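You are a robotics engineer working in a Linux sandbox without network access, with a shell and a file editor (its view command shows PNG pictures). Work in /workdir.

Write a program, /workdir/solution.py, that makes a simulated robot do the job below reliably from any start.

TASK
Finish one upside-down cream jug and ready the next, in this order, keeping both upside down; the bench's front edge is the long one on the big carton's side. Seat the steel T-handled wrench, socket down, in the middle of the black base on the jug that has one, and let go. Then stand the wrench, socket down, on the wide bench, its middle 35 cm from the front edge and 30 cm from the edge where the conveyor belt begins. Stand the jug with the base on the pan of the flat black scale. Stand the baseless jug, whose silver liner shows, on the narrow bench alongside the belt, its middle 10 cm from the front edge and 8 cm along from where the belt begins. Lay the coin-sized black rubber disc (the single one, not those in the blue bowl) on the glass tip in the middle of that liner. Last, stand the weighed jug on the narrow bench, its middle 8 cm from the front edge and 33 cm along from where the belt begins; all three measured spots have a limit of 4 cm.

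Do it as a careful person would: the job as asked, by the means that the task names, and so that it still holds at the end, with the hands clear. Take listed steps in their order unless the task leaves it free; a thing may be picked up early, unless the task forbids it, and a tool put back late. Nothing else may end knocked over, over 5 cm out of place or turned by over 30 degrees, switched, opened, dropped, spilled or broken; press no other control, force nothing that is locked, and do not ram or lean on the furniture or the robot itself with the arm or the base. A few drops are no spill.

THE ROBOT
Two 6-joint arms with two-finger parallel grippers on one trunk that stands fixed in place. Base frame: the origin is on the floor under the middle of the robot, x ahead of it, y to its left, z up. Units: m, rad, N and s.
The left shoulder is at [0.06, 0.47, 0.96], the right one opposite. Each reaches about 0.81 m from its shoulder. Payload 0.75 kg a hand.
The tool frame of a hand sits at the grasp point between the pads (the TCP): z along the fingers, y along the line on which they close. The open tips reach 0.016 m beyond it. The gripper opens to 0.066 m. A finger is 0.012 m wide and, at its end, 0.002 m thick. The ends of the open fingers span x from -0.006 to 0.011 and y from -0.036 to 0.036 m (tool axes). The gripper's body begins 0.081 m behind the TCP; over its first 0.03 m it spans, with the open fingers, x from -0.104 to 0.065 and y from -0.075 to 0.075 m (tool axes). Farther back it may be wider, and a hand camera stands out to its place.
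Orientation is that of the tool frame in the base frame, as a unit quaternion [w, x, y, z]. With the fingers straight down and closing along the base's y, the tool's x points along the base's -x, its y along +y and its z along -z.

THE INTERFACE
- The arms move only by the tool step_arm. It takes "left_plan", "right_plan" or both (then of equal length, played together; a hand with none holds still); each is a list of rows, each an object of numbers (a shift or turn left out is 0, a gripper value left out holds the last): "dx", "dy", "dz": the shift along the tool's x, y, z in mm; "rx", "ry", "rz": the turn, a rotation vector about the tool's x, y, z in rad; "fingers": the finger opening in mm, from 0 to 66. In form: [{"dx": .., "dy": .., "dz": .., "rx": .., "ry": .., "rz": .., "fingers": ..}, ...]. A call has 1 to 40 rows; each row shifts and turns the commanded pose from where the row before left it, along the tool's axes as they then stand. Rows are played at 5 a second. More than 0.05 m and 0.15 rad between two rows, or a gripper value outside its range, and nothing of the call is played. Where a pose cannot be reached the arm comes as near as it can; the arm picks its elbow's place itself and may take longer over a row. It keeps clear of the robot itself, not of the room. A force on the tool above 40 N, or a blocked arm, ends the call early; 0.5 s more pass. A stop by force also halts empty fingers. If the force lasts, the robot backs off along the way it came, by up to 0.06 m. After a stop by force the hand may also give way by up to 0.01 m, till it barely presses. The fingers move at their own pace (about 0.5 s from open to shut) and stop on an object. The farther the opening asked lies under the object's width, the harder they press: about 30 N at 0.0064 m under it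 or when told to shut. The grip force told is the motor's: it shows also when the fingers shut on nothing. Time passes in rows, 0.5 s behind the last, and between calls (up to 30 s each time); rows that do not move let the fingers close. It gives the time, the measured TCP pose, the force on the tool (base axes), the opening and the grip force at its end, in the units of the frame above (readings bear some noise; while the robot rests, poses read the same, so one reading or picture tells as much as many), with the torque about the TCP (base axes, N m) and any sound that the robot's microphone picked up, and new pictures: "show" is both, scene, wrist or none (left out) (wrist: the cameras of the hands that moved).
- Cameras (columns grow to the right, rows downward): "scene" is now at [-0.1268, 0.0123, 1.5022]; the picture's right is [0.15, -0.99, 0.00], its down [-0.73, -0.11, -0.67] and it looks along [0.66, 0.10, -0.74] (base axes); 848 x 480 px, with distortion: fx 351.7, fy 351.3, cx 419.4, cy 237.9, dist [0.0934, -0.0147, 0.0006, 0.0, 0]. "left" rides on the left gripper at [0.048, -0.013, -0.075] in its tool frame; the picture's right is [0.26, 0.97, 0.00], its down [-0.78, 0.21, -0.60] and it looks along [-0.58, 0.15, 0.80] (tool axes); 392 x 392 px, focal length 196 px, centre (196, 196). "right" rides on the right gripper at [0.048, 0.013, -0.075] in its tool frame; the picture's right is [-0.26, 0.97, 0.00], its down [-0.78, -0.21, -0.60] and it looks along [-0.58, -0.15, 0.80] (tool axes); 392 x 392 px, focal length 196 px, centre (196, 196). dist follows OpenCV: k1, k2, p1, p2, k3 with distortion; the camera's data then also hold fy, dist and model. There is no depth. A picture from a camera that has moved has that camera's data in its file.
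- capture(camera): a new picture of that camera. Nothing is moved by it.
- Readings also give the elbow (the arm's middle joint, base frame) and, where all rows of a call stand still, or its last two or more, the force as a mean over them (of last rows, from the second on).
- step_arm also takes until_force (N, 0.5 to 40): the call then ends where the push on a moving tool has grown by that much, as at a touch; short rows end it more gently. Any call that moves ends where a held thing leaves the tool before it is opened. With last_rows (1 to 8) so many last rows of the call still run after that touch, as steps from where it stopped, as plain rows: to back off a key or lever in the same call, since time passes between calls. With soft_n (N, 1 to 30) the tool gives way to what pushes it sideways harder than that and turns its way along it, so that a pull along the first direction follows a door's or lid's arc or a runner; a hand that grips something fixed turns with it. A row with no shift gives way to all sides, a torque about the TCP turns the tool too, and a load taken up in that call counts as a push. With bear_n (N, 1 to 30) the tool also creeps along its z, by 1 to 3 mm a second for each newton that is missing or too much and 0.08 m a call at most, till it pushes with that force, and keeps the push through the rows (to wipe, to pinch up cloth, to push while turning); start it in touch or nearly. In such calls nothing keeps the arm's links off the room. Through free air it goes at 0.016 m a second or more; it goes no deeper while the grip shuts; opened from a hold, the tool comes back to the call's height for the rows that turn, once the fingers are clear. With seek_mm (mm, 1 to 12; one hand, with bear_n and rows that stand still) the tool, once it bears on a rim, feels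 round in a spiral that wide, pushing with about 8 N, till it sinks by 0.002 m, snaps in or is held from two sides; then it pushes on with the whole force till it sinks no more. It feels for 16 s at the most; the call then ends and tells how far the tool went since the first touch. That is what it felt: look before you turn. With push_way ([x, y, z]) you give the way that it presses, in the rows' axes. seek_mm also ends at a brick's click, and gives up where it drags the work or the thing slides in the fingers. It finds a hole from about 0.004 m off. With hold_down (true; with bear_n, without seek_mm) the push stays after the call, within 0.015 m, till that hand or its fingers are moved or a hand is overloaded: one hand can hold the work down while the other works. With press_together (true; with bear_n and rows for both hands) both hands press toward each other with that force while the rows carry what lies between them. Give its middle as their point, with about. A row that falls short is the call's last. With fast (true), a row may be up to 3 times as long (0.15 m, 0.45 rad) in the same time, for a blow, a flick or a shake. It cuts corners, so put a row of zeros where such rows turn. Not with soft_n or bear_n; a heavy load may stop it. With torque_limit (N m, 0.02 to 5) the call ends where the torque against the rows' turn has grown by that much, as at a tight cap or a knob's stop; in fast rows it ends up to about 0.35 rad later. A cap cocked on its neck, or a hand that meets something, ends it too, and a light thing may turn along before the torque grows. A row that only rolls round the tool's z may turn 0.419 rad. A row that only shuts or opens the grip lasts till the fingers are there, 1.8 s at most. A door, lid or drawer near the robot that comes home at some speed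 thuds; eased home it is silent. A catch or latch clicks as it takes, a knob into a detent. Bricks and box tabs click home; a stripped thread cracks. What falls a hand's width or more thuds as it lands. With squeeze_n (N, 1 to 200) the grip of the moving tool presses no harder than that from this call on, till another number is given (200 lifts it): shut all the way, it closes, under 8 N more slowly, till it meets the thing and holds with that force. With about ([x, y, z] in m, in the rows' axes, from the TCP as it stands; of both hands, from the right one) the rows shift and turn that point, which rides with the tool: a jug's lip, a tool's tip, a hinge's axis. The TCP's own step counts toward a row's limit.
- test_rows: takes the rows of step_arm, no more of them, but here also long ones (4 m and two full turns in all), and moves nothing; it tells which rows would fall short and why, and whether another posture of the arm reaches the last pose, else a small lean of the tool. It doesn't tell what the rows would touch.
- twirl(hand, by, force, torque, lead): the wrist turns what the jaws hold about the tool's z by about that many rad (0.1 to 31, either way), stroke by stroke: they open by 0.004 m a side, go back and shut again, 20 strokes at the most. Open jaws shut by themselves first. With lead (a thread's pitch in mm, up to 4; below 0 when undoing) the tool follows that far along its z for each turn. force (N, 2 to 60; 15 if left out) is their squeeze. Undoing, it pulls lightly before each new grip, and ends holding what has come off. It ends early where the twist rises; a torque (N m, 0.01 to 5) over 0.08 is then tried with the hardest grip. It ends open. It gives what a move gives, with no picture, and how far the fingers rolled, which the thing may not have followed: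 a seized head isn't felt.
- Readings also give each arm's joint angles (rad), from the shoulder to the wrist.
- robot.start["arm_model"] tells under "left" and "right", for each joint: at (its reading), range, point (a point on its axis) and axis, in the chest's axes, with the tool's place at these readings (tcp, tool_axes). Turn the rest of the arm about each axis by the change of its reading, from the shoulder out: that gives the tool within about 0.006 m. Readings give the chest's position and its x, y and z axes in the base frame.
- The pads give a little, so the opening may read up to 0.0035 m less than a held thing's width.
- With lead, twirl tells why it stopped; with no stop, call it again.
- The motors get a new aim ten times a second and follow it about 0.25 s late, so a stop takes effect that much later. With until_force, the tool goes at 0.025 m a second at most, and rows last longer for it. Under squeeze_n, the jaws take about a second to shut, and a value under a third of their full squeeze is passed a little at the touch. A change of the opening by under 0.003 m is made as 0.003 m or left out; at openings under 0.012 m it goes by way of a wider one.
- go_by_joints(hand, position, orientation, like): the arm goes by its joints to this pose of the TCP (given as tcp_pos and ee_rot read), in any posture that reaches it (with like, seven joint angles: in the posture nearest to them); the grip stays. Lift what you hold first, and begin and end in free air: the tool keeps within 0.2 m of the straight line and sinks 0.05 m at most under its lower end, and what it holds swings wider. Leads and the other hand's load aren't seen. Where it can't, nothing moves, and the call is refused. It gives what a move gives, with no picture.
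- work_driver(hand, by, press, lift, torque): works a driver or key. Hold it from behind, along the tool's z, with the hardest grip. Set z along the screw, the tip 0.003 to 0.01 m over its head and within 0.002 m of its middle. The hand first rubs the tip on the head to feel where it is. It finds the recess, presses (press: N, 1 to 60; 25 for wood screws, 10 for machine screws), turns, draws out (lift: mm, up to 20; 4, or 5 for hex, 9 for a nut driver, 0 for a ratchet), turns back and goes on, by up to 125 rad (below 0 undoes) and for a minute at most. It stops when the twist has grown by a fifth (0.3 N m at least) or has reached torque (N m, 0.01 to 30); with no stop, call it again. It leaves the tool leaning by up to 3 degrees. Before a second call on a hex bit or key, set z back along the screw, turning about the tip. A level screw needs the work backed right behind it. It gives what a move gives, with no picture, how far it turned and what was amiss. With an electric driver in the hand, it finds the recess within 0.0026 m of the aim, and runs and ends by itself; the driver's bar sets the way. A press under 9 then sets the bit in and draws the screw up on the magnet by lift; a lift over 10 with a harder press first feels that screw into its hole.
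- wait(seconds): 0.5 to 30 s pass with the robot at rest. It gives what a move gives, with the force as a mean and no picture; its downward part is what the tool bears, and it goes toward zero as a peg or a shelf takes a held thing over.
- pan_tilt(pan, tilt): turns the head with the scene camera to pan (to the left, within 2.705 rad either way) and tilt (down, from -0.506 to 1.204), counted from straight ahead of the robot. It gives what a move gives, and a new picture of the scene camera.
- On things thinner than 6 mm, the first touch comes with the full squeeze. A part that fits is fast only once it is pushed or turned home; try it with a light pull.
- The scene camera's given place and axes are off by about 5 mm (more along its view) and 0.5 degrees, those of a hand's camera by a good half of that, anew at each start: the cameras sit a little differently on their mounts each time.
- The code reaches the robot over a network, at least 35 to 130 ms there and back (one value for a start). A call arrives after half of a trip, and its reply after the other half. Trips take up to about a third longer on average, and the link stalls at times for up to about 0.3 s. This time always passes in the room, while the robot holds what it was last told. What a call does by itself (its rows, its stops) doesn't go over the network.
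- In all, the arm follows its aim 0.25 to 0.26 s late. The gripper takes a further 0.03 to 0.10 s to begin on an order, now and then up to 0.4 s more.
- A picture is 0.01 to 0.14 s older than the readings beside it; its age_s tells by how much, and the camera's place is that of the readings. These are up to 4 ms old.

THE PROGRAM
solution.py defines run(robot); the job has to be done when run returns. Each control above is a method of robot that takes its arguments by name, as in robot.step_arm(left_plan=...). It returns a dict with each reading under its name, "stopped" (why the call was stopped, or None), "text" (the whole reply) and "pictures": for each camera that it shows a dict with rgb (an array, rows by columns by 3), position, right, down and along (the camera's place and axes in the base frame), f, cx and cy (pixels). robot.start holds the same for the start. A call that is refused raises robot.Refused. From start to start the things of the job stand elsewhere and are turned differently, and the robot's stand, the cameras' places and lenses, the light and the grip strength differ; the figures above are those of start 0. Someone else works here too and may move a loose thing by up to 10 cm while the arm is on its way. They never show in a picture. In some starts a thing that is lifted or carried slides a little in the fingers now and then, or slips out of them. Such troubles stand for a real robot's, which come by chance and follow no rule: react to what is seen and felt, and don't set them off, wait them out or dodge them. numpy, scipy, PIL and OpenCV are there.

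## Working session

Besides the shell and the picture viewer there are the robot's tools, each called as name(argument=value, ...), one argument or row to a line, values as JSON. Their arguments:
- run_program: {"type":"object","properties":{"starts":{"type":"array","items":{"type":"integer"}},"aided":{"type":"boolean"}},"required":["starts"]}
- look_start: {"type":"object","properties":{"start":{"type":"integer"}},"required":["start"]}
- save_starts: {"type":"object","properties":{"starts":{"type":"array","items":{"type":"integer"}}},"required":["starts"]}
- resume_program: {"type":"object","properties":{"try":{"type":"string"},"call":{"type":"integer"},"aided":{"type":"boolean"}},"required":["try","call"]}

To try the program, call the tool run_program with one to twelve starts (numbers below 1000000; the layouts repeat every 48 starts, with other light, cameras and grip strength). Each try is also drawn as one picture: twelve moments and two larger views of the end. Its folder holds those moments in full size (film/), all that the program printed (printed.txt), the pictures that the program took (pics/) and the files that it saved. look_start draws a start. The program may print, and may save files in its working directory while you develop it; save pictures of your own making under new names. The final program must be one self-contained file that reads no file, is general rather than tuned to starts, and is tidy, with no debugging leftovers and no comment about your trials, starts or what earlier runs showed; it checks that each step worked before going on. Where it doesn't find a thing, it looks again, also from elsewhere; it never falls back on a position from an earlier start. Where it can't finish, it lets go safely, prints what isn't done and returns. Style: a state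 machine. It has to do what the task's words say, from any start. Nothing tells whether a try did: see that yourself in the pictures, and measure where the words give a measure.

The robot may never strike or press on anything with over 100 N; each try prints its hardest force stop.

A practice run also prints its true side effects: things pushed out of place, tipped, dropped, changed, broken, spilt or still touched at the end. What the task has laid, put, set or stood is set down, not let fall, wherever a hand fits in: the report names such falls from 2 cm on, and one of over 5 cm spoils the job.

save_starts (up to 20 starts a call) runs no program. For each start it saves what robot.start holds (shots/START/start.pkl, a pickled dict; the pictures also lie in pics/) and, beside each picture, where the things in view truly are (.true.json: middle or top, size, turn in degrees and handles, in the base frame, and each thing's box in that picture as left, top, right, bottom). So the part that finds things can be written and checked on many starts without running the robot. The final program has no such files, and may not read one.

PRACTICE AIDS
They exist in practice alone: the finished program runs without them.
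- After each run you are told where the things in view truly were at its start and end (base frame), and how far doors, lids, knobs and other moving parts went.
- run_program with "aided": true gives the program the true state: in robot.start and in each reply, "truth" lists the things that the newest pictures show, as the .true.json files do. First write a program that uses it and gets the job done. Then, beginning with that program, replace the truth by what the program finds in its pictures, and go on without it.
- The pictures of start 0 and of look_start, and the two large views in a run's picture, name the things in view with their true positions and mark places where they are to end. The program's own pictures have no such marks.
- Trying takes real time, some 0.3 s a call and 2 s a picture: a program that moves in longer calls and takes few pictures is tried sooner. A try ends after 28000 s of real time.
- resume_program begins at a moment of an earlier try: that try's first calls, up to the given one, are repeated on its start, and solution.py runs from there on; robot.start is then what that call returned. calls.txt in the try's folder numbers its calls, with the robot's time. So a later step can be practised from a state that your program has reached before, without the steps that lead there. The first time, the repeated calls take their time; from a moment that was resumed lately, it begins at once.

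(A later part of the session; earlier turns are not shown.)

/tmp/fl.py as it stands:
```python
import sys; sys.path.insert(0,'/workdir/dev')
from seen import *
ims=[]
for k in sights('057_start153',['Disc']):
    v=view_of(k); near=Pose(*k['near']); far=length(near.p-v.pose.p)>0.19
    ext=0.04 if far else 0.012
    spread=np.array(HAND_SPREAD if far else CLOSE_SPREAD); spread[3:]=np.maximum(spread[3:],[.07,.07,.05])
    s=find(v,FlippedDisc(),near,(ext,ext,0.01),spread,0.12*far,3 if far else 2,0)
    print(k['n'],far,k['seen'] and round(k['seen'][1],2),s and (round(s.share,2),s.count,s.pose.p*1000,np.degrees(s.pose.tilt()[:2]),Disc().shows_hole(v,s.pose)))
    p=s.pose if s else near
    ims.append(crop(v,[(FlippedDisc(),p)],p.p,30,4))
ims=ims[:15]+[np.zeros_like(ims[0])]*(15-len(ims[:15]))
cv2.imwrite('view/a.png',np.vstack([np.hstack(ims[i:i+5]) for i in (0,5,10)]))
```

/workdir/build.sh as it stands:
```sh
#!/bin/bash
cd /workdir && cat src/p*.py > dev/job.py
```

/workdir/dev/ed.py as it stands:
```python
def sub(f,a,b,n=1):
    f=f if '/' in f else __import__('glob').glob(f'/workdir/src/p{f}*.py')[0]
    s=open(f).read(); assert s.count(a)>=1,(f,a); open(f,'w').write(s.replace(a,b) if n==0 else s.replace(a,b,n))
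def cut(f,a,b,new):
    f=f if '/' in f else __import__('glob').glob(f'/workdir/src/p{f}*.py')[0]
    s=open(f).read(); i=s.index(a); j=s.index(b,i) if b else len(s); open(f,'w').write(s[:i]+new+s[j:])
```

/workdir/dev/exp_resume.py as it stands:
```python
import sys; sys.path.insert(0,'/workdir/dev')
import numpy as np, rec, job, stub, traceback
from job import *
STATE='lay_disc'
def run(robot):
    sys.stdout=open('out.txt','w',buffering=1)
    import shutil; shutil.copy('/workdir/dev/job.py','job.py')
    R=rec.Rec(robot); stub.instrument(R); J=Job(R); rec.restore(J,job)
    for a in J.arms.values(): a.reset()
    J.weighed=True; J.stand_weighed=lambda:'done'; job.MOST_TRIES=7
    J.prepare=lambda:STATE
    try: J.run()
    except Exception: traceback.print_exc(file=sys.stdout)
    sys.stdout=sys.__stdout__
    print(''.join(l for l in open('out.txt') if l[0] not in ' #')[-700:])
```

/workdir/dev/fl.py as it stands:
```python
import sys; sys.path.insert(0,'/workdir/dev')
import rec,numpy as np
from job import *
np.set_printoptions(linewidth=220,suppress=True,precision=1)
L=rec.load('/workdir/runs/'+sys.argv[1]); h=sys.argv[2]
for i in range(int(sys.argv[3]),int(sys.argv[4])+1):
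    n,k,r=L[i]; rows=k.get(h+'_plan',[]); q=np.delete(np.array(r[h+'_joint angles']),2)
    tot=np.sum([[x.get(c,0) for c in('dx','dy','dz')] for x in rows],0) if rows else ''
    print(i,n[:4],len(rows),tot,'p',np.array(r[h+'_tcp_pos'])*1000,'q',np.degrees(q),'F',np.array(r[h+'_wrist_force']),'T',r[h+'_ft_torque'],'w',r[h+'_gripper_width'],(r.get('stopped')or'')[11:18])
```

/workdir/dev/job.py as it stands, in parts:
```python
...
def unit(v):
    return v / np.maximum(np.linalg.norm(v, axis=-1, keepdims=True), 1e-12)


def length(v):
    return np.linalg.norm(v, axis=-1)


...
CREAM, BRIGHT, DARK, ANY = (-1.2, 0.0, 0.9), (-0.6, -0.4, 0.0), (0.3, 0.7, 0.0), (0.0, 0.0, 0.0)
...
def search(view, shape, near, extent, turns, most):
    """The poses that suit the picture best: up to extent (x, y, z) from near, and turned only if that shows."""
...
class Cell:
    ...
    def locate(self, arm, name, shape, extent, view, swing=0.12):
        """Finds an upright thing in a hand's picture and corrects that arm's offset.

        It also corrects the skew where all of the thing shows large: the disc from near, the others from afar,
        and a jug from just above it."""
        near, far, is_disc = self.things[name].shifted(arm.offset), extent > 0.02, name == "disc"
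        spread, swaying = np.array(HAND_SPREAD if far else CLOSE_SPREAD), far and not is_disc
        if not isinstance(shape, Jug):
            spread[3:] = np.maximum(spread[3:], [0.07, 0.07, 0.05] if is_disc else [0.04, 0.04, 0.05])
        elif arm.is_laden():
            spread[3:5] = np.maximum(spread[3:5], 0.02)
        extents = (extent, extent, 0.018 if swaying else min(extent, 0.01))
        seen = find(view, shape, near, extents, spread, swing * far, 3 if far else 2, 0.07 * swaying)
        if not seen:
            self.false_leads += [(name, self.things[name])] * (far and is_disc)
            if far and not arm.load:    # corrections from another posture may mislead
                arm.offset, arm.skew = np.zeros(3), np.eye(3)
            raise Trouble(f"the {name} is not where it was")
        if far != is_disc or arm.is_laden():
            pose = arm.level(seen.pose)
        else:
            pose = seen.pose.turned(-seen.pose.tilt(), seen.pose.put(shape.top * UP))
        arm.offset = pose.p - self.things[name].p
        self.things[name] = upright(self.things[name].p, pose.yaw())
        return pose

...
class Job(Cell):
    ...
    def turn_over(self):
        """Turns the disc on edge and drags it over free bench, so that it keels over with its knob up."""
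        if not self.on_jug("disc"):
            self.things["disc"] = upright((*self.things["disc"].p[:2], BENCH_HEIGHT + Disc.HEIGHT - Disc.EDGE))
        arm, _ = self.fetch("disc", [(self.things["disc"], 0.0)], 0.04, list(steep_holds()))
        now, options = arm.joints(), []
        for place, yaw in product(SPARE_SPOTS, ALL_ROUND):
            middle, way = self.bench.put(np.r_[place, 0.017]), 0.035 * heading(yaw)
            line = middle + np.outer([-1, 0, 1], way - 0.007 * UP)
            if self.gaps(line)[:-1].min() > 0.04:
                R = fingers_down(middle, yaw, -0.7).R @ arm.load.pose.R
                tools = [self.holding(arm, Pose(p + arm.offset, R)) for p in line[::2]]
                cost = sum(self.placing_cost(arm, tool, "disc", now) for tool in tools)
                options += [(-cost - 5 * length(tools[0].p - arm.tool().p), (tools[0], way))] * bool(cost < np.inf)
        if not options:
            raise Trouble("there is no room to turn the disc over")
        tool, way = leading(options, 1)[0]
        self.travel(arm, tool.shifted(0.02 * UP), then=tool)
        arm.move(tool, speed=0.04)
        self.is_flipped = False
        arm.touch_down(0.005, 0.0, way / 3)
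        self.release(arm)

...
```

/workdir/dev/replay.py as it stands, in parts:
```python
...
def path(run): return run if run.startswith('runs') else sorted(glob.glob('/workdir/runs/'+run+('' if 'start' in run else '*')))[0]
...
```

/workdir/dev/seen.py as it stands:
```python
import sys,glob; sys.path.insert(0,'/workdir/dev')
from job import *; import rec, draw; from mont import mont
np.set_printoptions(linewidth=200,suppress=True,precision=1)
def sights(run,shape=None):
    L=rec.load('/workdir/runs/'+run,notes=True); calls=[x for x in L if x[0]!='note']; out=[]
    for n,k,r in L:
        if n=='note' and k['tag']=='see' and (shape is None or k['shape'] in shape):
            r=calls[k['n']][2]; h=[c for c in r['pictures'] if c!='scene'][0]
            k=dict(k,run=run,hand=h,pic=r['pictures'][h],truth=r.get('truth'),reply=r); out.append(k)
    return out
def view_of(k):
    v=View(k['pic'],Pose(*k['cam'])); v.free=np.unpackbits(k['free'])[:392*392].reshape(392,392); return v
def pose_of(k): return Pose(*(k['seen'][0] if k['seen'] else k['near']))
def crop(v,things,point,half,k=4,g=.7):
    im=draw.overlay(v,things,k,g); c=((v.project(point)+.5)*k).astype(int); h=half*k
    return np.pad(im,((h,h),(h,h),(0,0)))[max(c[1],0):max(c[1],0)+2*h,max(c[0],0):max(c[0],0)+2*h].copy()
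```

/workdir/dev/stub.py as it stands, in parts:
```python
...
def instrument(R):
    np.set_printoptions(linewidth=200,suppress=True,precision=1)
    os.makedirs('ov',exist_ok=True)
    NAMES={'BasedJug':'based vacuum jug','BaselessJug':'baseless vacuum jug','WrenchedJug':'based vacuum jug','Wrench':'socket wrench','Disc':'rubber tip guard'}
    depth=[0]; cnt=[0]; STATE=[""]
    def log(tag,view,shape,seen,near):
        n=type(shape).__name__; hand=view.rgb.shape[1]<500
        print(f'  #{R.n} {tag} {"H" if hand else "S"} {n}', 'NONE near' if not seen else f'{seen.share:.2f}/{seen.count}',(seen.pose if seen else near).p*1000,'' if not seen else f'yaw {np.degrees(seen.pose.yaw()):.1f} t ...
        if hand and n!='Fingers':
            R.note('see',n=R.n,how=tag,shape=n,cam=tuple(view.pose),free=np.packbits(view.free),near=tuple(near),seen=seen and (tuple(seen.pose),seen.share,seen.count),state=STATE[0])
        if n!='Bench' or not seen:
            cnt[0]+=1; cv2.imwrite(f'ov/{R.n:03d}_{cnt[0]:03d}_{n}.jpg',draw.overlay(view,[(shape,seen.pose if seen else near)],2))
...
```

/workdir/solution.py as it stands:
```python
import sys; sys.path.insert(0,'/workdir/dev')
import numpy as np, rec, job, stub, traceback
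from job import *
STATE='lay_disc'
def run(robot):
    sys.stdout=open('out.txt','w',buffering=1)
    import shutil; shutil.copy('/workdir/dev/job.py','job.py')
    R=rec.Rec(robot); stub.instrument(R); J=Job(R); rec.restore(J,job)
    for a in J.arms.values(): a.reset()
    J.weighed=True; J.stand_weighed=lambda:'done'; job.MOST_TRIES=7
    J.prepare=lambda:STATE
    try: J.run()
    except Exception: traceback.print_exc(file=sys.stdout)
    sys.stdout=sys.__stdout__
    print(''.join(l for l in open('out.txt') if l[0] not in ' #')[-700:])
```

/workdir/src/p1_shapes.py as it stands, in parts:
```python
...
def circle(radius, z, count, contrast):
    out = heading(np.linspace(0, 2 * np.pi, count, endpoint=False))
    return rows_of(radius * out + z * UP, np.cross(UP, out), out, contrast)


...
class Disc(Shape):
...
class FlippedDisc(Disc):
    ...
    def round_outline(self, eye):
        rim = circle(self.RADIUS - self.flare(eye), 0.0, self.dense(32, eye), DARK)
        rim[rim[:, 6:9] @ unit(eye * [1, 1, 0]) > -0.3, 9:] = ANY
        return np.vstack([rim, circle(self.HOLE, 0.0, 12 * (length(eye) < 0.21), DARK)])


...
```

View /workdir/view/a.png

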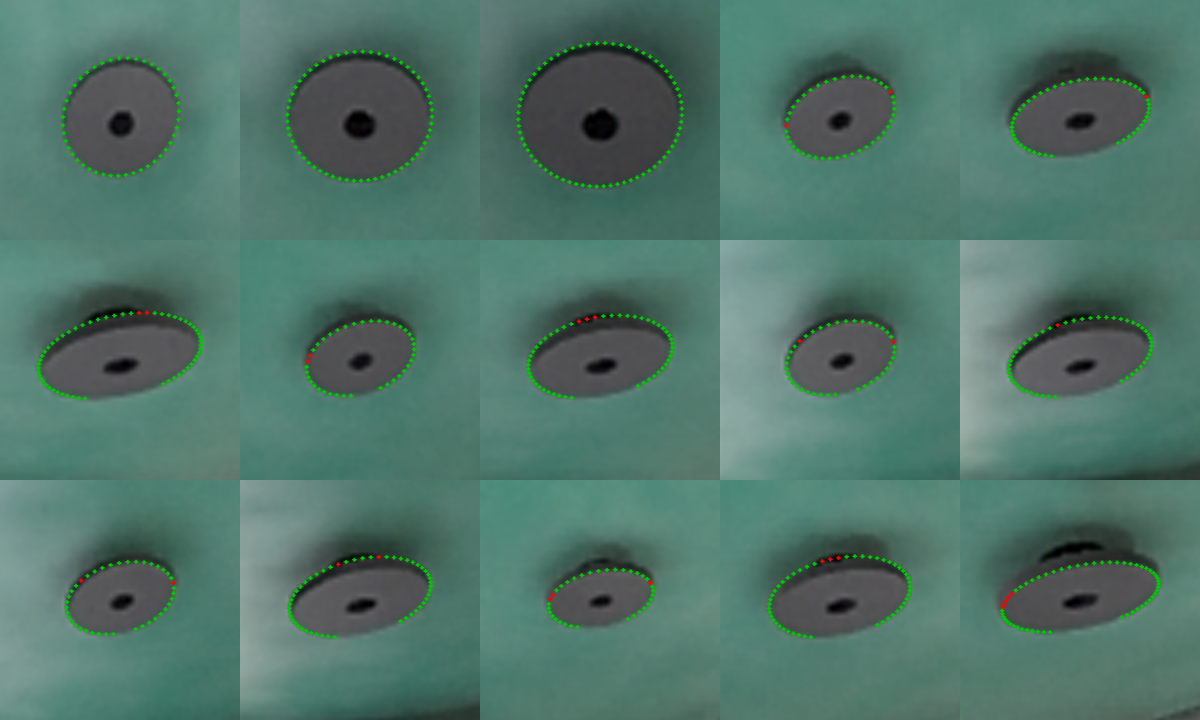

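```bash
cd /workdir && cat > /tmp/e3.py <<'E'
from ed import *
sub('1','''        rim[rim[:, 6:9] @ unit(eye * [1, 1, 0]) > -0.3, 9:] = ANY
        return np.vstack([rim, circle(self.HOLE, 0.0, 12 * (length(eye) < 0.21), DARK)])
''','''        facing = rim[:, 6:9] @ unit(eye * [1, 1, 0])
        rim[facing > -0.3, 9:] = ANY
        rim[facing > 0.4, 9:] = np.negative(DARK)
        return np.vstack([rim, circle(self.HOLE, 0.0, 12, DARK)])

    def gap(self, points):
        return np.ones(points.shape[:-1])
''')
E
PYTHONPATH=dev python3 /tmp/e3.py && ./build.sh && ./py /tmp/fl.py
```

```text
6 True 1.0 (np.float64(0.95), 52, array([ 370.4, -199. ,  726.4]), array([0.5, 0.9]), True)
8 False 0.83 (np.float64(0.97), 67, array([ 369.8, -201.6,  728.2]), array([0.8, 1.7]), True)
10 False 0.85 (np.float64(0.99), 77, array([ 372. , -203.1,  727.9]), array([ 0.8, -0.1]), True)
19 True 1.0 (np.float64(0.96), 51, array([ 368.9, -201.2,  729.4]), array([0.7, 0.2]), True)
21 False 0.77 (np.float64(0.99), 68, array([ 372.1, -202.9,  730.2]), array([ 0.5, -0.3]), True)
23 False None (np.float64(0.96), 74, array([ 371. , -204.6,  729. ]), array([-0.9,  1.7]), True)
34 True 0.98 (np.float64(0.96), 51, array([ 366.3, -204.5,  725.4]), array([-1.,  2.]), True)
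36 False None (np.float64(0.97), 67, array([ 370.4, -204.4,  727.8]), array([-1. ,  1.9]), True)
47 True 1.0 (np.float64(0.92), 49, array([ 369.3, -212.3,  722.6]), array([-0.4,  2.2]), True)
49 False None (np.float64(1.0), 69, array([ 372.2, -209.7,  727.2]), array([-0. ,  1.9]), True)
60 True 1.0 (np.float64(0.91), 48, array([ 370.1, -211.8,  722.2]), array([-0.6,  1.7]), True)
62 False None (np.float64(0.97), 66, array([ 371.8, -209.5,  727.6]), array([0.1, 2.1]), True)
73 True 1.0 (np.float64(0.94), 50, array([ 364.4, -204.1,  725.3]), array([-1.5,  1.5]), True)
75 False 0.73 (np.float64(0.93), 64, array([ 365.1, -202. ,  727.4]), array([-1.5,  1.1]), True)
77 False None (np.float64(0.94), 73, array([ 366.7, -202.7,  727.6]), array([-3.4,  1.1]), True)
88 True 1.0 (np.float64(0.93), 50, array([ 365.1, -206.9,  722.3]), array([-2.3,  2.7]), True)
90 False None (np.float64(0.97), 67, array([ 371. , -204.8,  725.7]), array([-2.1,  2.2]), True)
```

View /workdir/view/a.png

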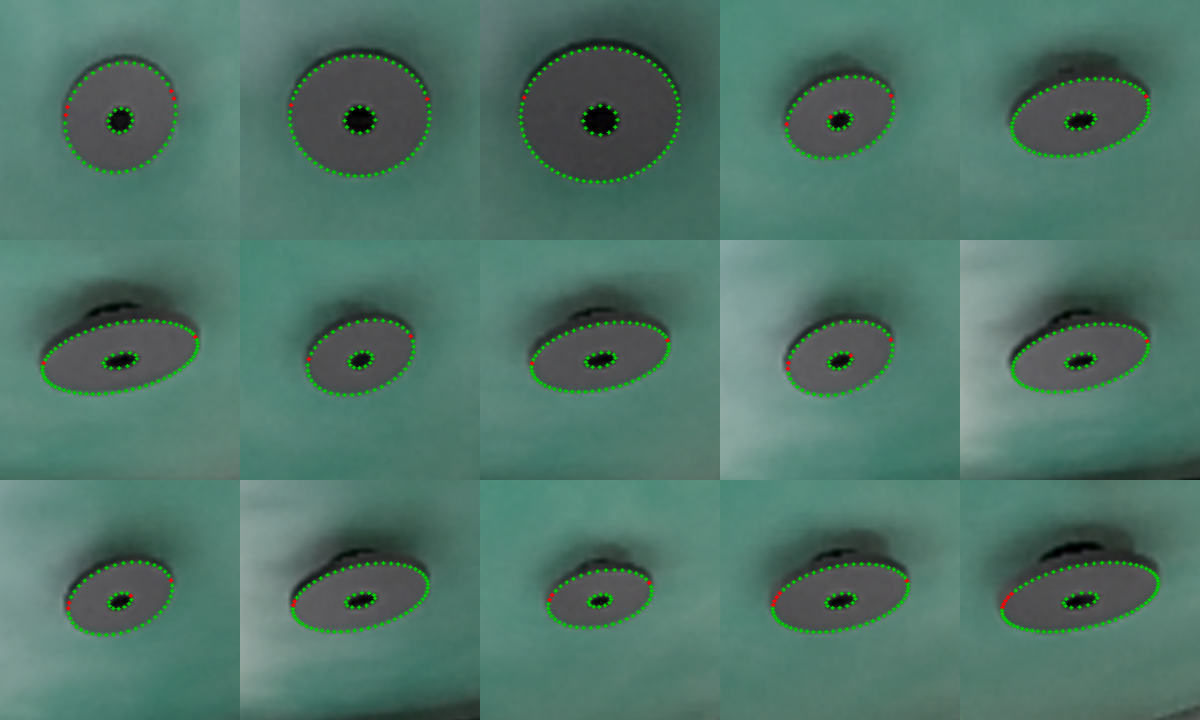

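```bash
cd /workdir && cat > /tmp/e4.py <<'E'
from ed import *
sub('6','BENCH_HEIGHT + Disc.HEIGHT - Disc.EDGE))','BENCH_HEIGHT + Disc.HEIGHT))')
sub('5','''            self.false_leads += [(name, self.things[name])] * (far and is_disc)
''','''            self.false_leads += [(name, self.things[name])] * (far and is_disc)
            self.is_flipped = self.is_flipped and not is_disc
''')
E
PYTHONPATH=dev python3 /tmp/e4.py && ./build.sh && sed -i "s/job.MOST_TRIES=7/job.MOST_TRIES=5; J.give_up=lambda:None/" dev/exp_resume.py && sed -i "s/NAMES={'BasedJug'/NAMES={'FlippedDisc':'rubber tip guard','BasedJug'/" dev/stub.py && cp dev/exp_resume.py solution.py
```

```text
(no output)
```

resume_program(
  try="054_start153",
  call=170,
  aided=true,
)

```text
start 153: the program ran to its end; ended at 589 s after 120 calls; force stops 0; side effects: none; picture: runs/058_start153/film.png
truly, at the start (base frame, m): socket wrench middle [0.388, -0.288, 0.756], turned -136.0 degrees; jug base middle [0.378, -0.122, 0.96], turned 78.0 degrees; end bench top [0.73, 0.8, 0.72], turned -90.0 degrees; based vacuum jug middle [0.383, -0.098, 0.841], turned 78.0 degrees; baseless vacuum jug middle [0.499, 0.135, 0.841], turned -14.0 degrees; rubber tip guard middle [0.38, -0.21, 0.724], turned -90.0 degrees; glass tip of the liner top [0.475, 0.141, 0.943], turned -134.0 degrees; jug base middle [0.459, -0.45, 0.896], turned -52.0 degrees; jug base middle [0.461, -0.45, 0.878], turned 80.0 degrees; jug base middle [0.46, -0.45, 0.86], turned -171.0 degrees; jug lid middle [0.379, -0.119, 0.729], turned to 0.0 degrees (shut 0.0, open 70.0); jug base middle [0.459, -0.45, 0.842], turned 35.0 degrees; jug base middle [0.461, -0.45, 0.824], turned 156.0 degrees
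truly, at the end (base frame, m): socket wrench middle [0.644, 0.362, 0.756], turned -81.0 degrees; jug base middle [0.555, -0.18, 0.978], turned 77.0 degrees; end bench top [0.73, 0.8, 0.72], turned -90.0 degrees; based vacuum jug middle [0.561, -0.156, 0.859], turned 77.0 degrees; baseless vacuum jug middle [0.416, -0.04, 0.841], turned -31.0 degrees; rubber tip guard middle [0.394, -0.027, 0.948], turned -17.0 degrees; glass tip of the liner top [0.395, -0.027, 0.943], turned -151.0 degrees; jug lid middle [0.556, -0.177, 0.747], turned to 0.0 degrees (shut 0.0, open 70.0); kitchen scale middle [0.55, -0.2, 0.729], turned 0.0 degrees; kitchen scale tare button middle [0.605, -0.286, 0.739], slid to -0.0 (shut 0.0, open 0.002); jug base middle [0.459, -0.45, 0.896], turned -52.0 degrees; jug base middle [0.461, -0.45, 0.878], turned 80.0 degrees; jug base middle [0.46, -0.45, 0.86], turned -171.0 degrees
truly, parts that move: jug lid turns from 0 (shut) to 70 (open) degrees: 0 at the start, 0 to 0 on the way, 0 at the end; jug lid turns from 0 (shut) to 70 (open) degrees: 0 at the start, 0 to 0 on the way, 0 at the end; jug lid turns from 0 (shut) to 70 (open) degrees: 0 at the start, 0 to 0 on the way, 0 at the end; kitchen scale tare button slides from 0 (shut) to 2 (open) mm: -0 at the start, -0 to -0 on the way, -0 at the end
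Trouble while laying the disc on the glass tip: the disc lies the other way up.
The job is done.
```

```bash
cd /workdir && grep -v ' S \|by_joints\|inch\|compare' runs/058_start153/out.txt | sed 's/socket w.*rubber t/rubber t/' | cut -c1-170 | head -70
```

```text
#2 lay_disc t=405.1 rubber t [ 371. -209.  724.] y-76 t180 z0.72
  #2-2 is_seated False true [ -23.6 -181.9 -223. ] t180 dyaw 0.0 cpu 0.0
  #4-4 choose right z [0.21, 0.21, -0.96] p [ 383.1 -212.   737.6] q [ 38.4  30.5 119.9   2.4  11.6 -10.4] dyaw 14 q [52.2 29.4 68.6  0.6 64.  -8.5] cpu 0.4
  #6 find H Disc 1.00/45 [ 367.  -202.9  732.6] yaw 0.9 tilt [1.  0.2] d [-6.5  6.3 10.5]
  #8 find H Disc 0.83/59 [ 366.9 -203.3  730.6] yaw 0.9 tilt [1.  0.7] d [-0.1 -0.4 -2. ]
  #10 find H Disc 0.85/67 [ 369.1 -205.   729.8] yaw 0.9 tilt [ 0.5 -0. ] d [ 1.3 -0.4 -0.8]
Trouble while laying the disc on the glass tip: the disc lies the other way up.
#10 let_go t=422.1 
#13 lay_disc t=426.9 rubber t [ 371. -209.  724.] y-76 t180 z0.72
  #13-13 is_seated False true [ -23.6 -181.9 -223. ] t180 dyaw 0.0 cpu 0.0
  #15-15 choose right z [0.48, 0.48, -0.73] p [ 377.4 -217.8  741.6] q [ 35.4  32.9 136.7 -11.3 -34.1   2.1] dyaw 0 q [ 35.4  32.9 136.7 -11.3 -34.1   2.1] cpu 0.1
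  #19 find H FlippedDisc 0.91/48 [ 368.3 -201.4  730.1] yaw 0.0 tilt [-0.1  0.1] d [-0.8  4.1 -6.9]
  #21 find H FlippedDisc 0.97/69 [ 373.  -202.6  729.6] yaw -0.0 tilt [ 0.7 -0.5] d [ 4.7 -1.2 -0.5]
  #23 find H FlippedDisc 0.96/77 [ 371.3 -204.   730.2] yaw -0.0 tilt [-0.3  0.1] d [-1.2 -0.6  1.3]
  #28 find H FlippedDisc 0.99/91 [ 371.4 -204.1  731.5] yaw 0.0 tilt [-0.3 -0. ] d [ 0.1 -0.3  1.1]
  #22-28 straddle_disc [0.5 1.1 3.3] cpu 0.2
  #15-29 take w 24.3 off [-9.6 10.1  4.2] skew [-0.6  1.7  0.6] held-nominal [-1.3 -1.3  3.9] cpu 0.5
  #31 held H Disc 0.56/35 [ 369.6 -202.1  766.2] yaw -0.2 tilt [4.3 4.9] d [ 0.2  1.4 -4.2]
  #30-31 check_load w 24.2 rubber t [ 369. -209.  762.] y-75 t180 z0.758 cpu 0.8
  #34-40 touch_down True lag [ -4.8  -0.2 -10.5] F [7.2, 5.5, -10.8] cpu 0.0
#44 lay_disc t=484.5 rubber t [ 350. -235.  724.] y179 t0 z0.72
  #44-44 is_seated False true [ -44.6 -207.9 -223. ] t0 dyaw -15.0 cpu 0.0
  #48-48 choose right z [-0.04, -0.29, -0.96] p [ 357.  -242.2  737.6] q [ 43.4  38.4 102.  -13.5  55.7 150.4] dyaw 158 q [51.7 28.9 69.6  2.4 62.7 -9.6] cpu 1.0
  #50 find H Disc 1.00/42 [ 350.5 -220.8  717.6] yaw 156.8 tilt [ 1.9 -0.5] d [ 2.7  8.3 -6.6]
  #52 find H Disc 1.00/70 [ 348.7 -225.9  716.6] yaw 156.8 tilt [ 2.3 -0.8] d [-1.9 -5.2 -1. ]
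  #54 find H Disc 1.00/80 [ 347.5 -229.2  718.6] yaw 156.8 tilt [ 0.1 -0. ] d [-0.1 -0.2  1.1]
  #59 find H Disc 1.00/92 [ 347.  -229.9  718.9] yaw 156.8 tilt [ 0.6 -0.1] d [-0.4 -0.6  0.3]
  #64 find H Disc 1.00/92 [ 347.1 -229.9  718.9] yaw 156.8 tilt [0.1 0.1] d [0.1 0.1 0. ]
  #69 find H Disc 1.00/92 [ 347.1 -229.7  718.8] yaw 156.8 tilt [ 0.1 -0.2] d [-0.1  0.3 -0.1]
  #53-69 straddle_disc [-1.1 -1.8 -0.6] cpu 0.4
  #48-70 take w 23.7 off [-10.4   9.6  -1.2] skew [-0.  -1.6  0.4] held-nominal [ 0.3 -0.8  0.4] cpu 0.7
  #72 held H Disc 0.97/75 [ 344.5 -231.3  747.4] yaw 156.8 tilt [-0.2  0.1] d [ 0.1  0.1 -1. ]
  #71-72 check_load w 23.7 rubber t [ 347. -235.  753.] y-180 t1 z0.748 cpu 0.1
  #75 held H Disc 0.84/64 [ 387.5  -21.  1000.9] yaw -44.8 tilt [ 0.1 -0.8] d [-0.8 -1.   0.3]
  #75-75 check_load w 23.5 rubber t [ 389.  -26. 1002.] y-18 t3 z0.997 cpu 0.0
  #75 find H BaselessJug 0.91/152 [401.9  -6.4 724.4] yaw -28.7 tilt [ 3.4 -2.1] d [4.6 0.1 5. ]
  #77 held H Disc 0.84/64 [392.1 -23.7 988.5] yaw -44.8 tilt [0.1 0.2] d [ 0. -0.  0.]
  #77-77 check_load w 23.5 rubber t [394. -28. 989.] y-18 t1 z0.984 cpu 0.0
  #77 find H BaselessJug 0.93/170 [391.3 -24.4 724.1] yaw -28.7 tilt [-0.   0.1] d [ 0.4 -0.6 -0. ]
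  #80 held H Disc 0.84/64 [392.1 -25.  958.1] yaw -44.5 tilt [-0.1 -0.1] d [ 0. -0. -0.]
  #80-80 check_load w 23.5 rubber t [394. -29. 958.] y-18 t1 z0.954 cpu 0.0
  #80 find H BaselessJug 0.77/116 [391.7 -24.3 723.9] yaw -28.7 tilt [-0.   0.1] d [ 0.4  0.3 -0.1]
  #85 held H Disc 0.82/62 [392.3 -23.6 955.1] yaw -44.5 tilt [-0.2 -0.2] d [-0. -0. -0.]
  #85-85 check_load w 23.5 rubber t [394. -28. 956.] y-17 t1 z0.951 cpu 0.0
  #85 find H BaselessJug 0.75/105 [391.  -24.5 723.7] yaw -28.7 tilt [-0.1  0.2] d [-0.2  0.1 -0.3]
  #87 held H Disc 0.80/61 [393.1 -23.7 961.8] yaw -44.7 tilt [-0.1 -0.2] d [ 0. -0. -0.]
  #87-87 check_load w 23.5 rubber t [395. -28. 962.] y-18 t1 z0.958 cpu 0.0
  #87 find H BaselessJug 0.85/128 [391.9 -24.  724. ] yaw -28.7 tilt [-0. -0.] d [0.  0.  0.3]
  #94 held H Disc 0.82/62 [392.3 -24.1 966.5] yaw -44.6 tilt [0.3 0. ] d [-0. -0.  0.]
  #94-94 check_load w 23.5 rubber t [394. -28. 967.] y-18 t1 z0.962 cpu 0.0
  #94 find H BaselessJug 0.88/143 [391.6 -24.5 724. ] yaw -28.7 tilt [-0.1  0. ] d [-0.1 -0.1  0. ]
#119 lay_disc t=588.2 rubber t [394. -27. 948.] y-17 t0 z0.944
  #120 find H BaselessJug 0.94/168 [391.  -24.8 723.7] yaw -28.7 tilt [-0.1  0.1] d [-0.1 -0.6 -0.3]
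  #120 rest H Disc 0.90/65 [391.3 -23.2 946.8] yaw -44.8 tilt [-0.2  0.4] d [-0.2  1.4  0.1]
  #119-120 is_seated True true [-0.6  0.1  1. ] t0 dyaw -31.0 cpu 0.2
The job is done.
```

```bash
cd /workdir && cp -r src src_bak_1937 && grep -v ' S \|by_joints' runs/054_start165/out.txt | sed 's/socket w.*baseless/baseless/' | sed -n '/lay_disc/,$p' | cut -c1-190 | sed -n '10,60p'; sed -n '/^class Jug/,/^class Wrench(/p' src/p1_shapes.py | grep -n '=' | head -40; sed -n '/^class BaselessJug/,/^class Wrench(/p' src/p1_shapes.py; sed -n '/^def find_resting/,/^def /p' src/p2_vision.py
```

```text
  #205-222 take w 23.8 off [-2.8  4.1 -1.6] skew [-0.4 -0.6 -1.4] held-nominal [-0.2 -1.   0.6] cpu 0.6
  #224 held H Disc 0.92/70 [ 371.7 -201.2  747.8] yaw -0.4 tilt [-0.4 -1.8] d [ 0.1 -0.2 -0.7]
  #223-224 check_load w 23.8 rubber t [ 379. -209.  756.] y-92 t3 z0.751 cpu 0.1
  #226 held H Disc 0.91/70 [377.7 -27.5 999.7] yaw -14.9 tilt [-0.3  0.3] d [0. 0. 0.]
  #226-226 check_load w 23.8 rubber t [ 372.  -23. 1013.] y-102 t4 z1.008 cpu 0.0
  #226 find H BaselessJug 0.92/128 [407.7 -60.4 714.9] yaw 4.3 tilt [-3.5 -3.6] d [ 14.7 -19.8  -4.5]
  #225-226 compare est [-12.3  14.6  64.7] [2.1 4.6 0.5] true [-13.1  11.2  66. ] t4 dyaw 28.0 cpu 1.7
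  #228 held H Disc 0.87/67 [387.8 -40.7 976.3] yaw -15.7 tilt [ 0.3 -0.1] d [0. 0. 0.]
  #228-228 check_load w 23.8 rubber t [382. -37. 989.] y-103 t2 z0.984 cpu 0.0
  #228 find H BaselessJug 0.87/146 [387.2 -43.  712.4] yaw 4.2 tilt [-0.5  0.3] d [-0.2  0.9  0.3]
  #227-228 compare est [-1.  -0.5 40.9] [ 0.3 -0.  -0.3] true [-3.1 -2.8 42. ] t2 dyaw 27.0 cpu 0.3
  #231 held H Disc 0.87/66 [388.5 -40.4 948. ] yaw -15.6 tilt [ 0.2 -0.9] d [-0.1 -0.1  0.1]
  #231-231 check_load w 23.8 rubber t [384. -36. 960.] y-103 t2 z0.956 cpu 0.0
  #231 find H BaselessJug 0.82/94 [387.1 -43.4 713. ] yaw 4.2 tilt [-0.7  0.2] d [-0.4  0.5  0.6]
  #230-231 compare est [ 0.2 -0.6 12.1] [ 0.4 -0.8 -0.2] true [-1.1 -1.8 13. ] t2 dyaw 27.0 cpu 0.1
  #242 STOP stretch 0.498 the right arm was stopped: stopped in row 1 (right hand): the held thing left the tool; the commanded pose is now the measured one
Trouble while laying the disc on the glass tip: the right arm was stopped: stopped in row 1 (right hand): the held thing left the tool; the commanded pose is now the measured one.
#242 let_go t=603.9 
#246 lay_disc t=610.8 baseless [410. -32. 841.] y5 t0 z0.72; rubber t [327. -53. 936.] y-120 t54 z0.919
  #247 find H BaselessJug 0.90/135 [387.9 -44.6 711. ] yaw 4.2 tilt [-0.6 -0.1] d [-0.5 -1.7 -2. ]
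  #247 rest H Disc 0.43/28 [386.4 -33.8 939.3] yaw -12.7 tilt [-26.5  -5.8] d [-1.4  9.   5.1]
  #251 find H BaselessJug 0.83/144 [388.6 -44.1 714.9] yaw 4.6 tilt [-0.5  0.3] d [ 2.4 -0.1  3.9]
  #251 rest H Disc 0.41/28 [384.  -35.6 942.5] yaw -13.1 tilt [-17.  -17.7] d [-7.   6.4  4.2]
  #246-251 is_seated False true [-58.1 -18.8 -11. ] t54 dyaw 10.0 cpu 2.8
  #257 find H Disc 0.72/23 [ 641.1 -291.   713.8] yaw -0.3 tilt [-0.1  0.1] d [114.  -31.8  -1.3]
  #257-257 choose right z [0.22, 0.38, -0.9] p [ 631.6 -279.2  737.9] q [ 14.2  55.3  67.3  20.6  39.  -59.1] dyaw 0 q [55.  23.2 80.1 -3.6 53.1 -3.1] cpu 0.1
  #259 find H Disc NONE near [ 641.1 -291.   715.1] 
Trouble while laying the disc on the glass tip: the disc is not where it was.
#259 let_go t=644.4 
#262 lay_disc t=649.3 baseless [410. -32. 841.] y5 t0 z0.72; rubber t [327. -53. 936.] y-120 t54 z0.919
  #262-262 is_seated False true [-58.1 -18.8 -11. ] t54 dyaw 10.0 cpu 0.0
  #268 find H Disc 0.78/25 [ 628.1 -279.9  718.5] yaw -0.3 tilt [-0.   0.2] d [110.7 -32.3  -1.4]
  #268-268 choose right z [0.08, 0.29, -0.96] p [ 628.9 -277.1  737.6] q [ 13.8  62.5  50.5  17.4  59.6 -68.8] dyaw -15 q [53.3 27.8 71.   2.2 64.1 -7.4] cpu 0.1
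  #270 find H Disc NONE near [ 628.1 -279.9  720. ] 
Trouble while laying the disc on the glass tip: the disc is not where it was.
#270 let_go t=668.8 
#273 lay_disc t=673.6 baseless [410. -32. 841.] y5 t0 z0.72; rubber t [327. -53. 936.] y-120 t54 z0.919
  #273-273 is_seated False true [-58.1 -18.8 -11. ] t54 dyaw 10.0 cpu 0.0
  #279 find H Disc 0.72/23 [ 631.3 -330.2  717.7] yaw -0.3 tilt [0.1 0.2] d [113.9 -82.5  -2.2]
  #279-279 choose right z [0.26, 0.15, -0.96] p [ 633.8 -328.7  737.6] q [ 12.1  54.5  67.1   7.7  42.2 -22.6] dyaw 15 q [54.9 27.8 71.1 -3.3 64.2 10.9] cpu 0.1
  #281 find H Disc NONE near [ 631.3 -330.2  720. ] 
Trouble while laying the disc on the glass tip: the disc is not where it was.
#281 let_go t=692.0 
#284 lay_disc t=696.8 baseless [410. -32. 841.] y5 t0 z0.72; rubber t [327. -53. 936.] y-120 t54 z0.919
  #284-284 is_seated False true [-58.1 -18.8 -11. ] t54 dyaw 10.0 cpu 0.0
  #290 find H Disc NONE near [ 517.4 -247.6  719.9] 
  #292 find H Disc NONE near [498.3 -67.5 719.9] 
  #294 find H Disc NONE near [ 496.5 -427.5  719.9] 
  #297 find H Disc NONE near [556.4 152.7 715.8] 
  #299 find H Disc NONE near [607.4 372.4 715.8] 
Trouble while laying the disc on the glass tip: the disc is not to be found.
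4:    top = 0.242
5:    middle = 0.0125 * AHEAD    # halfway between the axis and the middle with the handle counted in
6:    RIM, BORE = 0.0762, 0.074
7:    HEIGHTS = np.array([0.02, 0.06, 0.11, 0.16, 0.20, 0.242])
8:    RADII = np.array([0.0485, 0.0603, 0.0713, 0.0756, 0.0773, 0.0777])
9:    HANDLE = np.array([[0.086, 0, 0.197], [0.100, 0, 0.190], [0.111, 0, 0.170], [0.118, 0, 0.140], [0.122, 0, 0.110],
11:    HANDLE_SIZE = np.array([0.0114, 0.0057])
12:    SPOUT = np.array([[-0.050, 0, 0.028], [-0.060, 0, 0.015]])
13:    SPOUT_SIZE = 0.017
19:        z = np.linspace(0.03, 0.232, 22)
20:        wall = np.interp(length(eye[:2]), [0.07, 0.12], [0.0, 0.0013])    # from the side, the wall shows past the rim
21:        rim = circle(self.RIM + wall + self.flare(eye), self.top, self.dense(60, eye), LIT_CREAM)
25:        path = np.vstack([np.linspace(a, b, 3, endpoint=False) for a, b in zip(self.HANDLE, self.HANDLE[1:])])
29:        end = egg(self.SPOUT[1], self.SPOUT_SIZE, eye, 20, CREAM)
35:        rows = np.vstack([self.handle(eye), self.spout(eye)])
36:        sight = rows[:, None, :3] + unit(eye - rows[:, :3])[:, None] * np.linspace(-0.2, 0.25, 46)[:, None]
37:        passes = Jug.gap(self, sight).min(1)
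38:        rows[passes < 0, 9:] = ANY
51:        rings = [circle(radius, z, 20, ANY)[:, :3] for radius, z in zip(self.RADII, self.HEIGHTS)]
56:        eye = pose.local(view.pose.p)
57:        body = circle(0.0755, self.top, 40, ANY)[:, :3]
59:            body = 0.077 * heading(bearing(eye) + np.linspace(-0.8, 0.8, 15)) + 0.2 * UP
64:    SEAT, LIP = 0.244, 0.0095  # the height of the floor in the base's middle, and of the ring over it
65:    RING, RECESS, CROWN = 0.061, 0.0371, 0.2532
66:    LUG_HALF, LUG_TOP = 0.0019, 0.2522
73:        lugs = [segment(0.029 * out + side, 0.0352 * out + side, side - self.LUG_TOP * UP, 5, BRIGHT)
86:    SEAT, LIP = 0.223, 0.007   # the height of the liner's dome, and of the glass tip over it
87:    LINER = np.array([0.0633, 0.0633, 0.0445])
90:        bore = circle(self.BORE - self.flare(eye), self.top, self.dense(40, eye), DARK)
96:        wide, _, high = cls.LINER
101:        rows = egg((self.SEAT - self.LINER[2]) * UP, self.LINER, eye, self.dense(36, eye), ANY)
102:        opening = rows[:, :3] + (eye - rows[:, :3]) * (self.top - rows[:, 2:3]) / (eye[2] - rows[:, 2:3])
105:    def outline(self, eye, round_part=True, turning_part=True):
106:        near = round_part and length(eye - self.top * UP) < 0.35
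class BaselessJug(Jug):
    SEAT, LIP = 0.223, 0.007   # the height of the liner's dome, and of the glass tip over it
    LINER = np.array([0.0633, 0.0633, 0.0445])

    def round_outline(self, eye):
        bore = circle(self.BORE - self.flare(eye), self.top, self.dense(40, eye), DARK)
        return np.vstack([super().round_outline(eye), bore])

    @classmethod
    def dome(cls, radius):
        """The height of the liner at a distance from the axis, counted from its top."""
        wide, _, high = cls.LINER
        return high * (np.sqrt(1 - np.minimum(radius / wide, 1) ** 2) - 1)

    def liner(self, eye):
        """The dome's outline, as far as it shows through the opening."""
        rows = egg((self.SEAT - self.LINER[2]) * UP, self.LINER, eye, self.dense(36, eye), ANY)
        opening = rows[:, :3] + (eye - rows[:, :3]) * (self.top - rows[:, 2:3]) / (eye[2] - rows[:, 2:3])
        return rows[(length(opening[:, :2]) < self.BORE - 0.004) & (rows[:, 2] > 0.185)]

    def outline(self, eye, round_part=True, turning_part=True):
        near = round_part and length(eye - self.top * UP) < 0.35
        return np.vstack([super().outline(eye, round_part, turning_part), self.liner(eye) if near else NO_OUTLINE])

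    def has_colour(self, view, pose):
        return self.darkness(view, pose) < 0.9


class Wrench(Shape):
def find_resting(view, shape, seat):
    """The best sighting of a thing that lies in its seat, or beside it and leaning."""
    spread, reaches = [0.003, 0.003, 0.003, 0.06, 0.06, 0.04], (3, 2.5, 2, 1.5)
    best = fit(view, shape, seat, spread, reaches=reaches)
    shifts = grid(*[np.linspace(-0.012, 0.012, 17)] * 2, [0.0, 0.004, 0.008])
    if best.share < 0.88:
        best = refit(view, shape.in_seat(), best, [seat @ pose for pose in shape.leans()], shifts, spread, reaches)
    if best.share < 0.75:
        far = refit(view, shape, best, [seat @ pose for pose in shape.strays()], shifts - 0.004 * UP, spread, reaches)
        best = far if far.share > shape.least_share + 0.1 else best
    return best._replace(pose=seat @ shape.rested(seat.inverse() @ best.pose, seat.local(view.pose.p)))


def find_fingers(pictures, stated, opening):
```

```bash
cd /workdir && ls runs/050_start33/pics | tail -40 | tr '\n' ' '; echo; cat runs/050_start33/printed.txt | head; ls runs/054_start165/pics | grep '^24\|^25' | tr '\n' ' '; grep -n 'rubber' -r runs/050_start33/*.txt | head -3; grep -l 'rubber t \[.*\] y[-0-9]* t[2-9][0-9] ' runs/*/out.txt
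```

```text
275_right.json 275_right.png 277_right.json 277_right.png 280_left.json 280_left.png 282_left.json 282_left.png 287_left.json 287_left.png 289_scene.json 289_scene.png 291_left.json 291_left.png 293_scene.json 293_scene.png 294_scene.json 294_scene.png 295_scene.json 295_scene.png 297_right.json 297_right.png 299_right.json 299_right.png 301_scene.json 301_scene.png 302_scene.json 302_scene.png 303_scene.json 303_scene.png 305_right.json 305_right.png 307_right.json 307_right.png 309_right.json 309_right.png 312_left.json 312_left.png 314_left.json 314_left.png 
Trouble while laying the disc on the glass tip: the right arm was stopped: stopped in row 31 (right hand): the held thing left the tool; the commanded pose is now the measured one.
Trouble while laying the disc on the glass tip: no hand can take the disc where it has to go.
Trouble while laying the disc on the glass tip: the disc is not to be found.
Trouble while laying the disc on the glass tip: the disc is not to be found.
Trouble while laying the disc on the glass tip: no hand can take the disc where it has to go.
Trouble while laying the disc on the glass tip: the disc is not to be found.
Trouble while laying the disc on the glass tip: no hand can take the disc where it has to go.
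Trouble while laying the disc on the glass tip: the disc is not to be found.
Not done: laying the disc on the glass tip; standing the weighed jug on the narrow bench; making sure that all still stands.
241_right.json 241_right.png 243_right.json 243_right.png 248_right.json 248_right.png 253_right.json 253_right.png 256_right.json 256_right.png 259_right.json 259_right.png runs/017_start1/out.txt
runs/017_start4/out.txt
runs/019_start1/out.txt
runs/019_start4/out.txt
runs/024_start4/out.txt
runs/026_start4/out.txt
runs/028_start2/out.txt
runs/028_start6/out.txt
runs/032_start0/out.txt
runs/032_start2/out.txt
runs/034_start10/out.txt
runs/034_start12/out.txt
runs/035_start13/out.txt
runs/035_start9/out.txt
runs/036_start16/out.txt
runs/036_start17/out.txt
runs/038_start28/out.txt
runs/039_start54/out.txt
runs/039_start58/out.txt
runs/039_start66/out.txt
runs/039_start67/out.txt
runs/040_start106/out.txt
runs/040_start51/out.txt
runs/041_start53/out.txt
runs/041_start56/out.txt
runs/041_start57/out.txt
runs/042_start108/out.txt
runs/042_start50/out.txt
runs/042_start58/out.txt
runs/049_start109/out.txt
runs/049_start116/out.txt
runs/049_start123/out.txt
runs/049_start97/out.txt
runs/054_start165/out.txt
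runs/054_start166/out.txt
```

```bash
cd /workdir && for f in $(grep -l 'rubber t \[.*\] y[-0-9]* t[2-9][0-9] ' runs/0[3-5]*/out.txt); do grep '^#.* lay_disc' $f | ./py -c "
import sys,re,numpy as np
last=None
for l in sys.stdin:
    m=re.search(r'baseless \[(.*?)\] y(-?\d+).*rubber t \[(.*?)\] y(-?\d+) t(\d+) z([\d.]+)',l)
    if m:
        j=np.array(m[1].split(),float); y=np.radians(float(m[2])); d=np.array(m[3].split(),float); ax=j[:2]-25*np.array([np.cos(y),np.sin(y)])
        r=np.linalg.norm(d[:2]-ax)
        s=f'r {r:.0f} z {d[2]:.0f} t {m[5]} low {m[6]}'
        if d[2]>800 and r>12 and s!=last: print('$f',l.split()[0],s); last=s
"; done; ls runs/050_start33/pics | head -90 | grep png | tr '\n' ' '; grep -c . runs/050_start33/calls.txt
```

```text
runs/039_start58/out.txt #225 r 16 z 949 t 22 low 0.94
runs/042_start108/out.txt #257 r 50 z 929 t 143 low 0.913
runs/054_start165/out.txt #246 r 61 z 936 t 54 low 0.919
000_left.png 000_right.png 000_scene.png 002_left.png 004_left.png 008_right.png 010_right.png 013_scene.png 016_right.png 018_right.png 027_right.png 032_right.png 035_right.png 037_right.png 045_right.png 055_right.png 058_scene.png 063_left.png 068_left.png 077_left.png 081_left.png 084_left.png 100_scene.png 101_scene.png 104_right.png 106_right.png 114_right.png 119_right.png 121_right.png 136_scene.png 137_scene.png 139_left.png 141_left.png 149_left.png 152_left.png 155_left.png 172_scene.png 173_scene.png 175_right.png 177_right.png 179_right.png 185_right.png 190_right.png 193_right.png 199_right.png 285
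```

```bash
cd /workdir && ls runs/050_start33/pics | grep png | sed -n '45,58p' | tr '\n' ' '; ls runs/042_start108/pics | grep png | grep '^2[56]' | tr '\n' ' '; ./py - <<'E'
import cv2,glob,numpy as np,os
fs=['runs/054_start165/pics/248_right.png','runs/054_start165/pics/253_right.png']
a=[f for f in sorted(glob.glob('runs/050_start33/pics/*_right.png')) if int(os.path.basename(f)[:3])>199][:2]
b=[f for f in sorted(glob.glob('runs/042_start108/pics/*_right.png')) if int(os.path.basename(f)[:3])>257][:2]
print(a,b)
ims=[cv2.resize(cv2.imread(f)[20:320,46:346],(450,450),interpolation=cv2.INTER_CUBIC) for f in fs+a+b]
ims+= [np.zeros_like(ims[0])]*(6-len(ims))
cv2.imwrite('view/a.png',np.vstack([np.hstack(ims[0::2]),np.hstack(ims[1::2])]))
E
```

```text
199_right.png 201_scene.png 203_left.png 205_scene.png 206_scene.png 207_scene.png 209_right.png 211_right.png 213_scene.png 214_scene.png 215_scene.png 217_right.png 219_right.png 221_right.png 250_right.png 252_right.png 254_right.png 256_right.png 262_right.png 268_right.png ['runs/050_start33/pics/209_right.png', 'runs/050_start33/pics/211_right.png'] ['runs/042_start108/pics/262_right.png', 'runs/042_start108/pics/268_right.png']
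```

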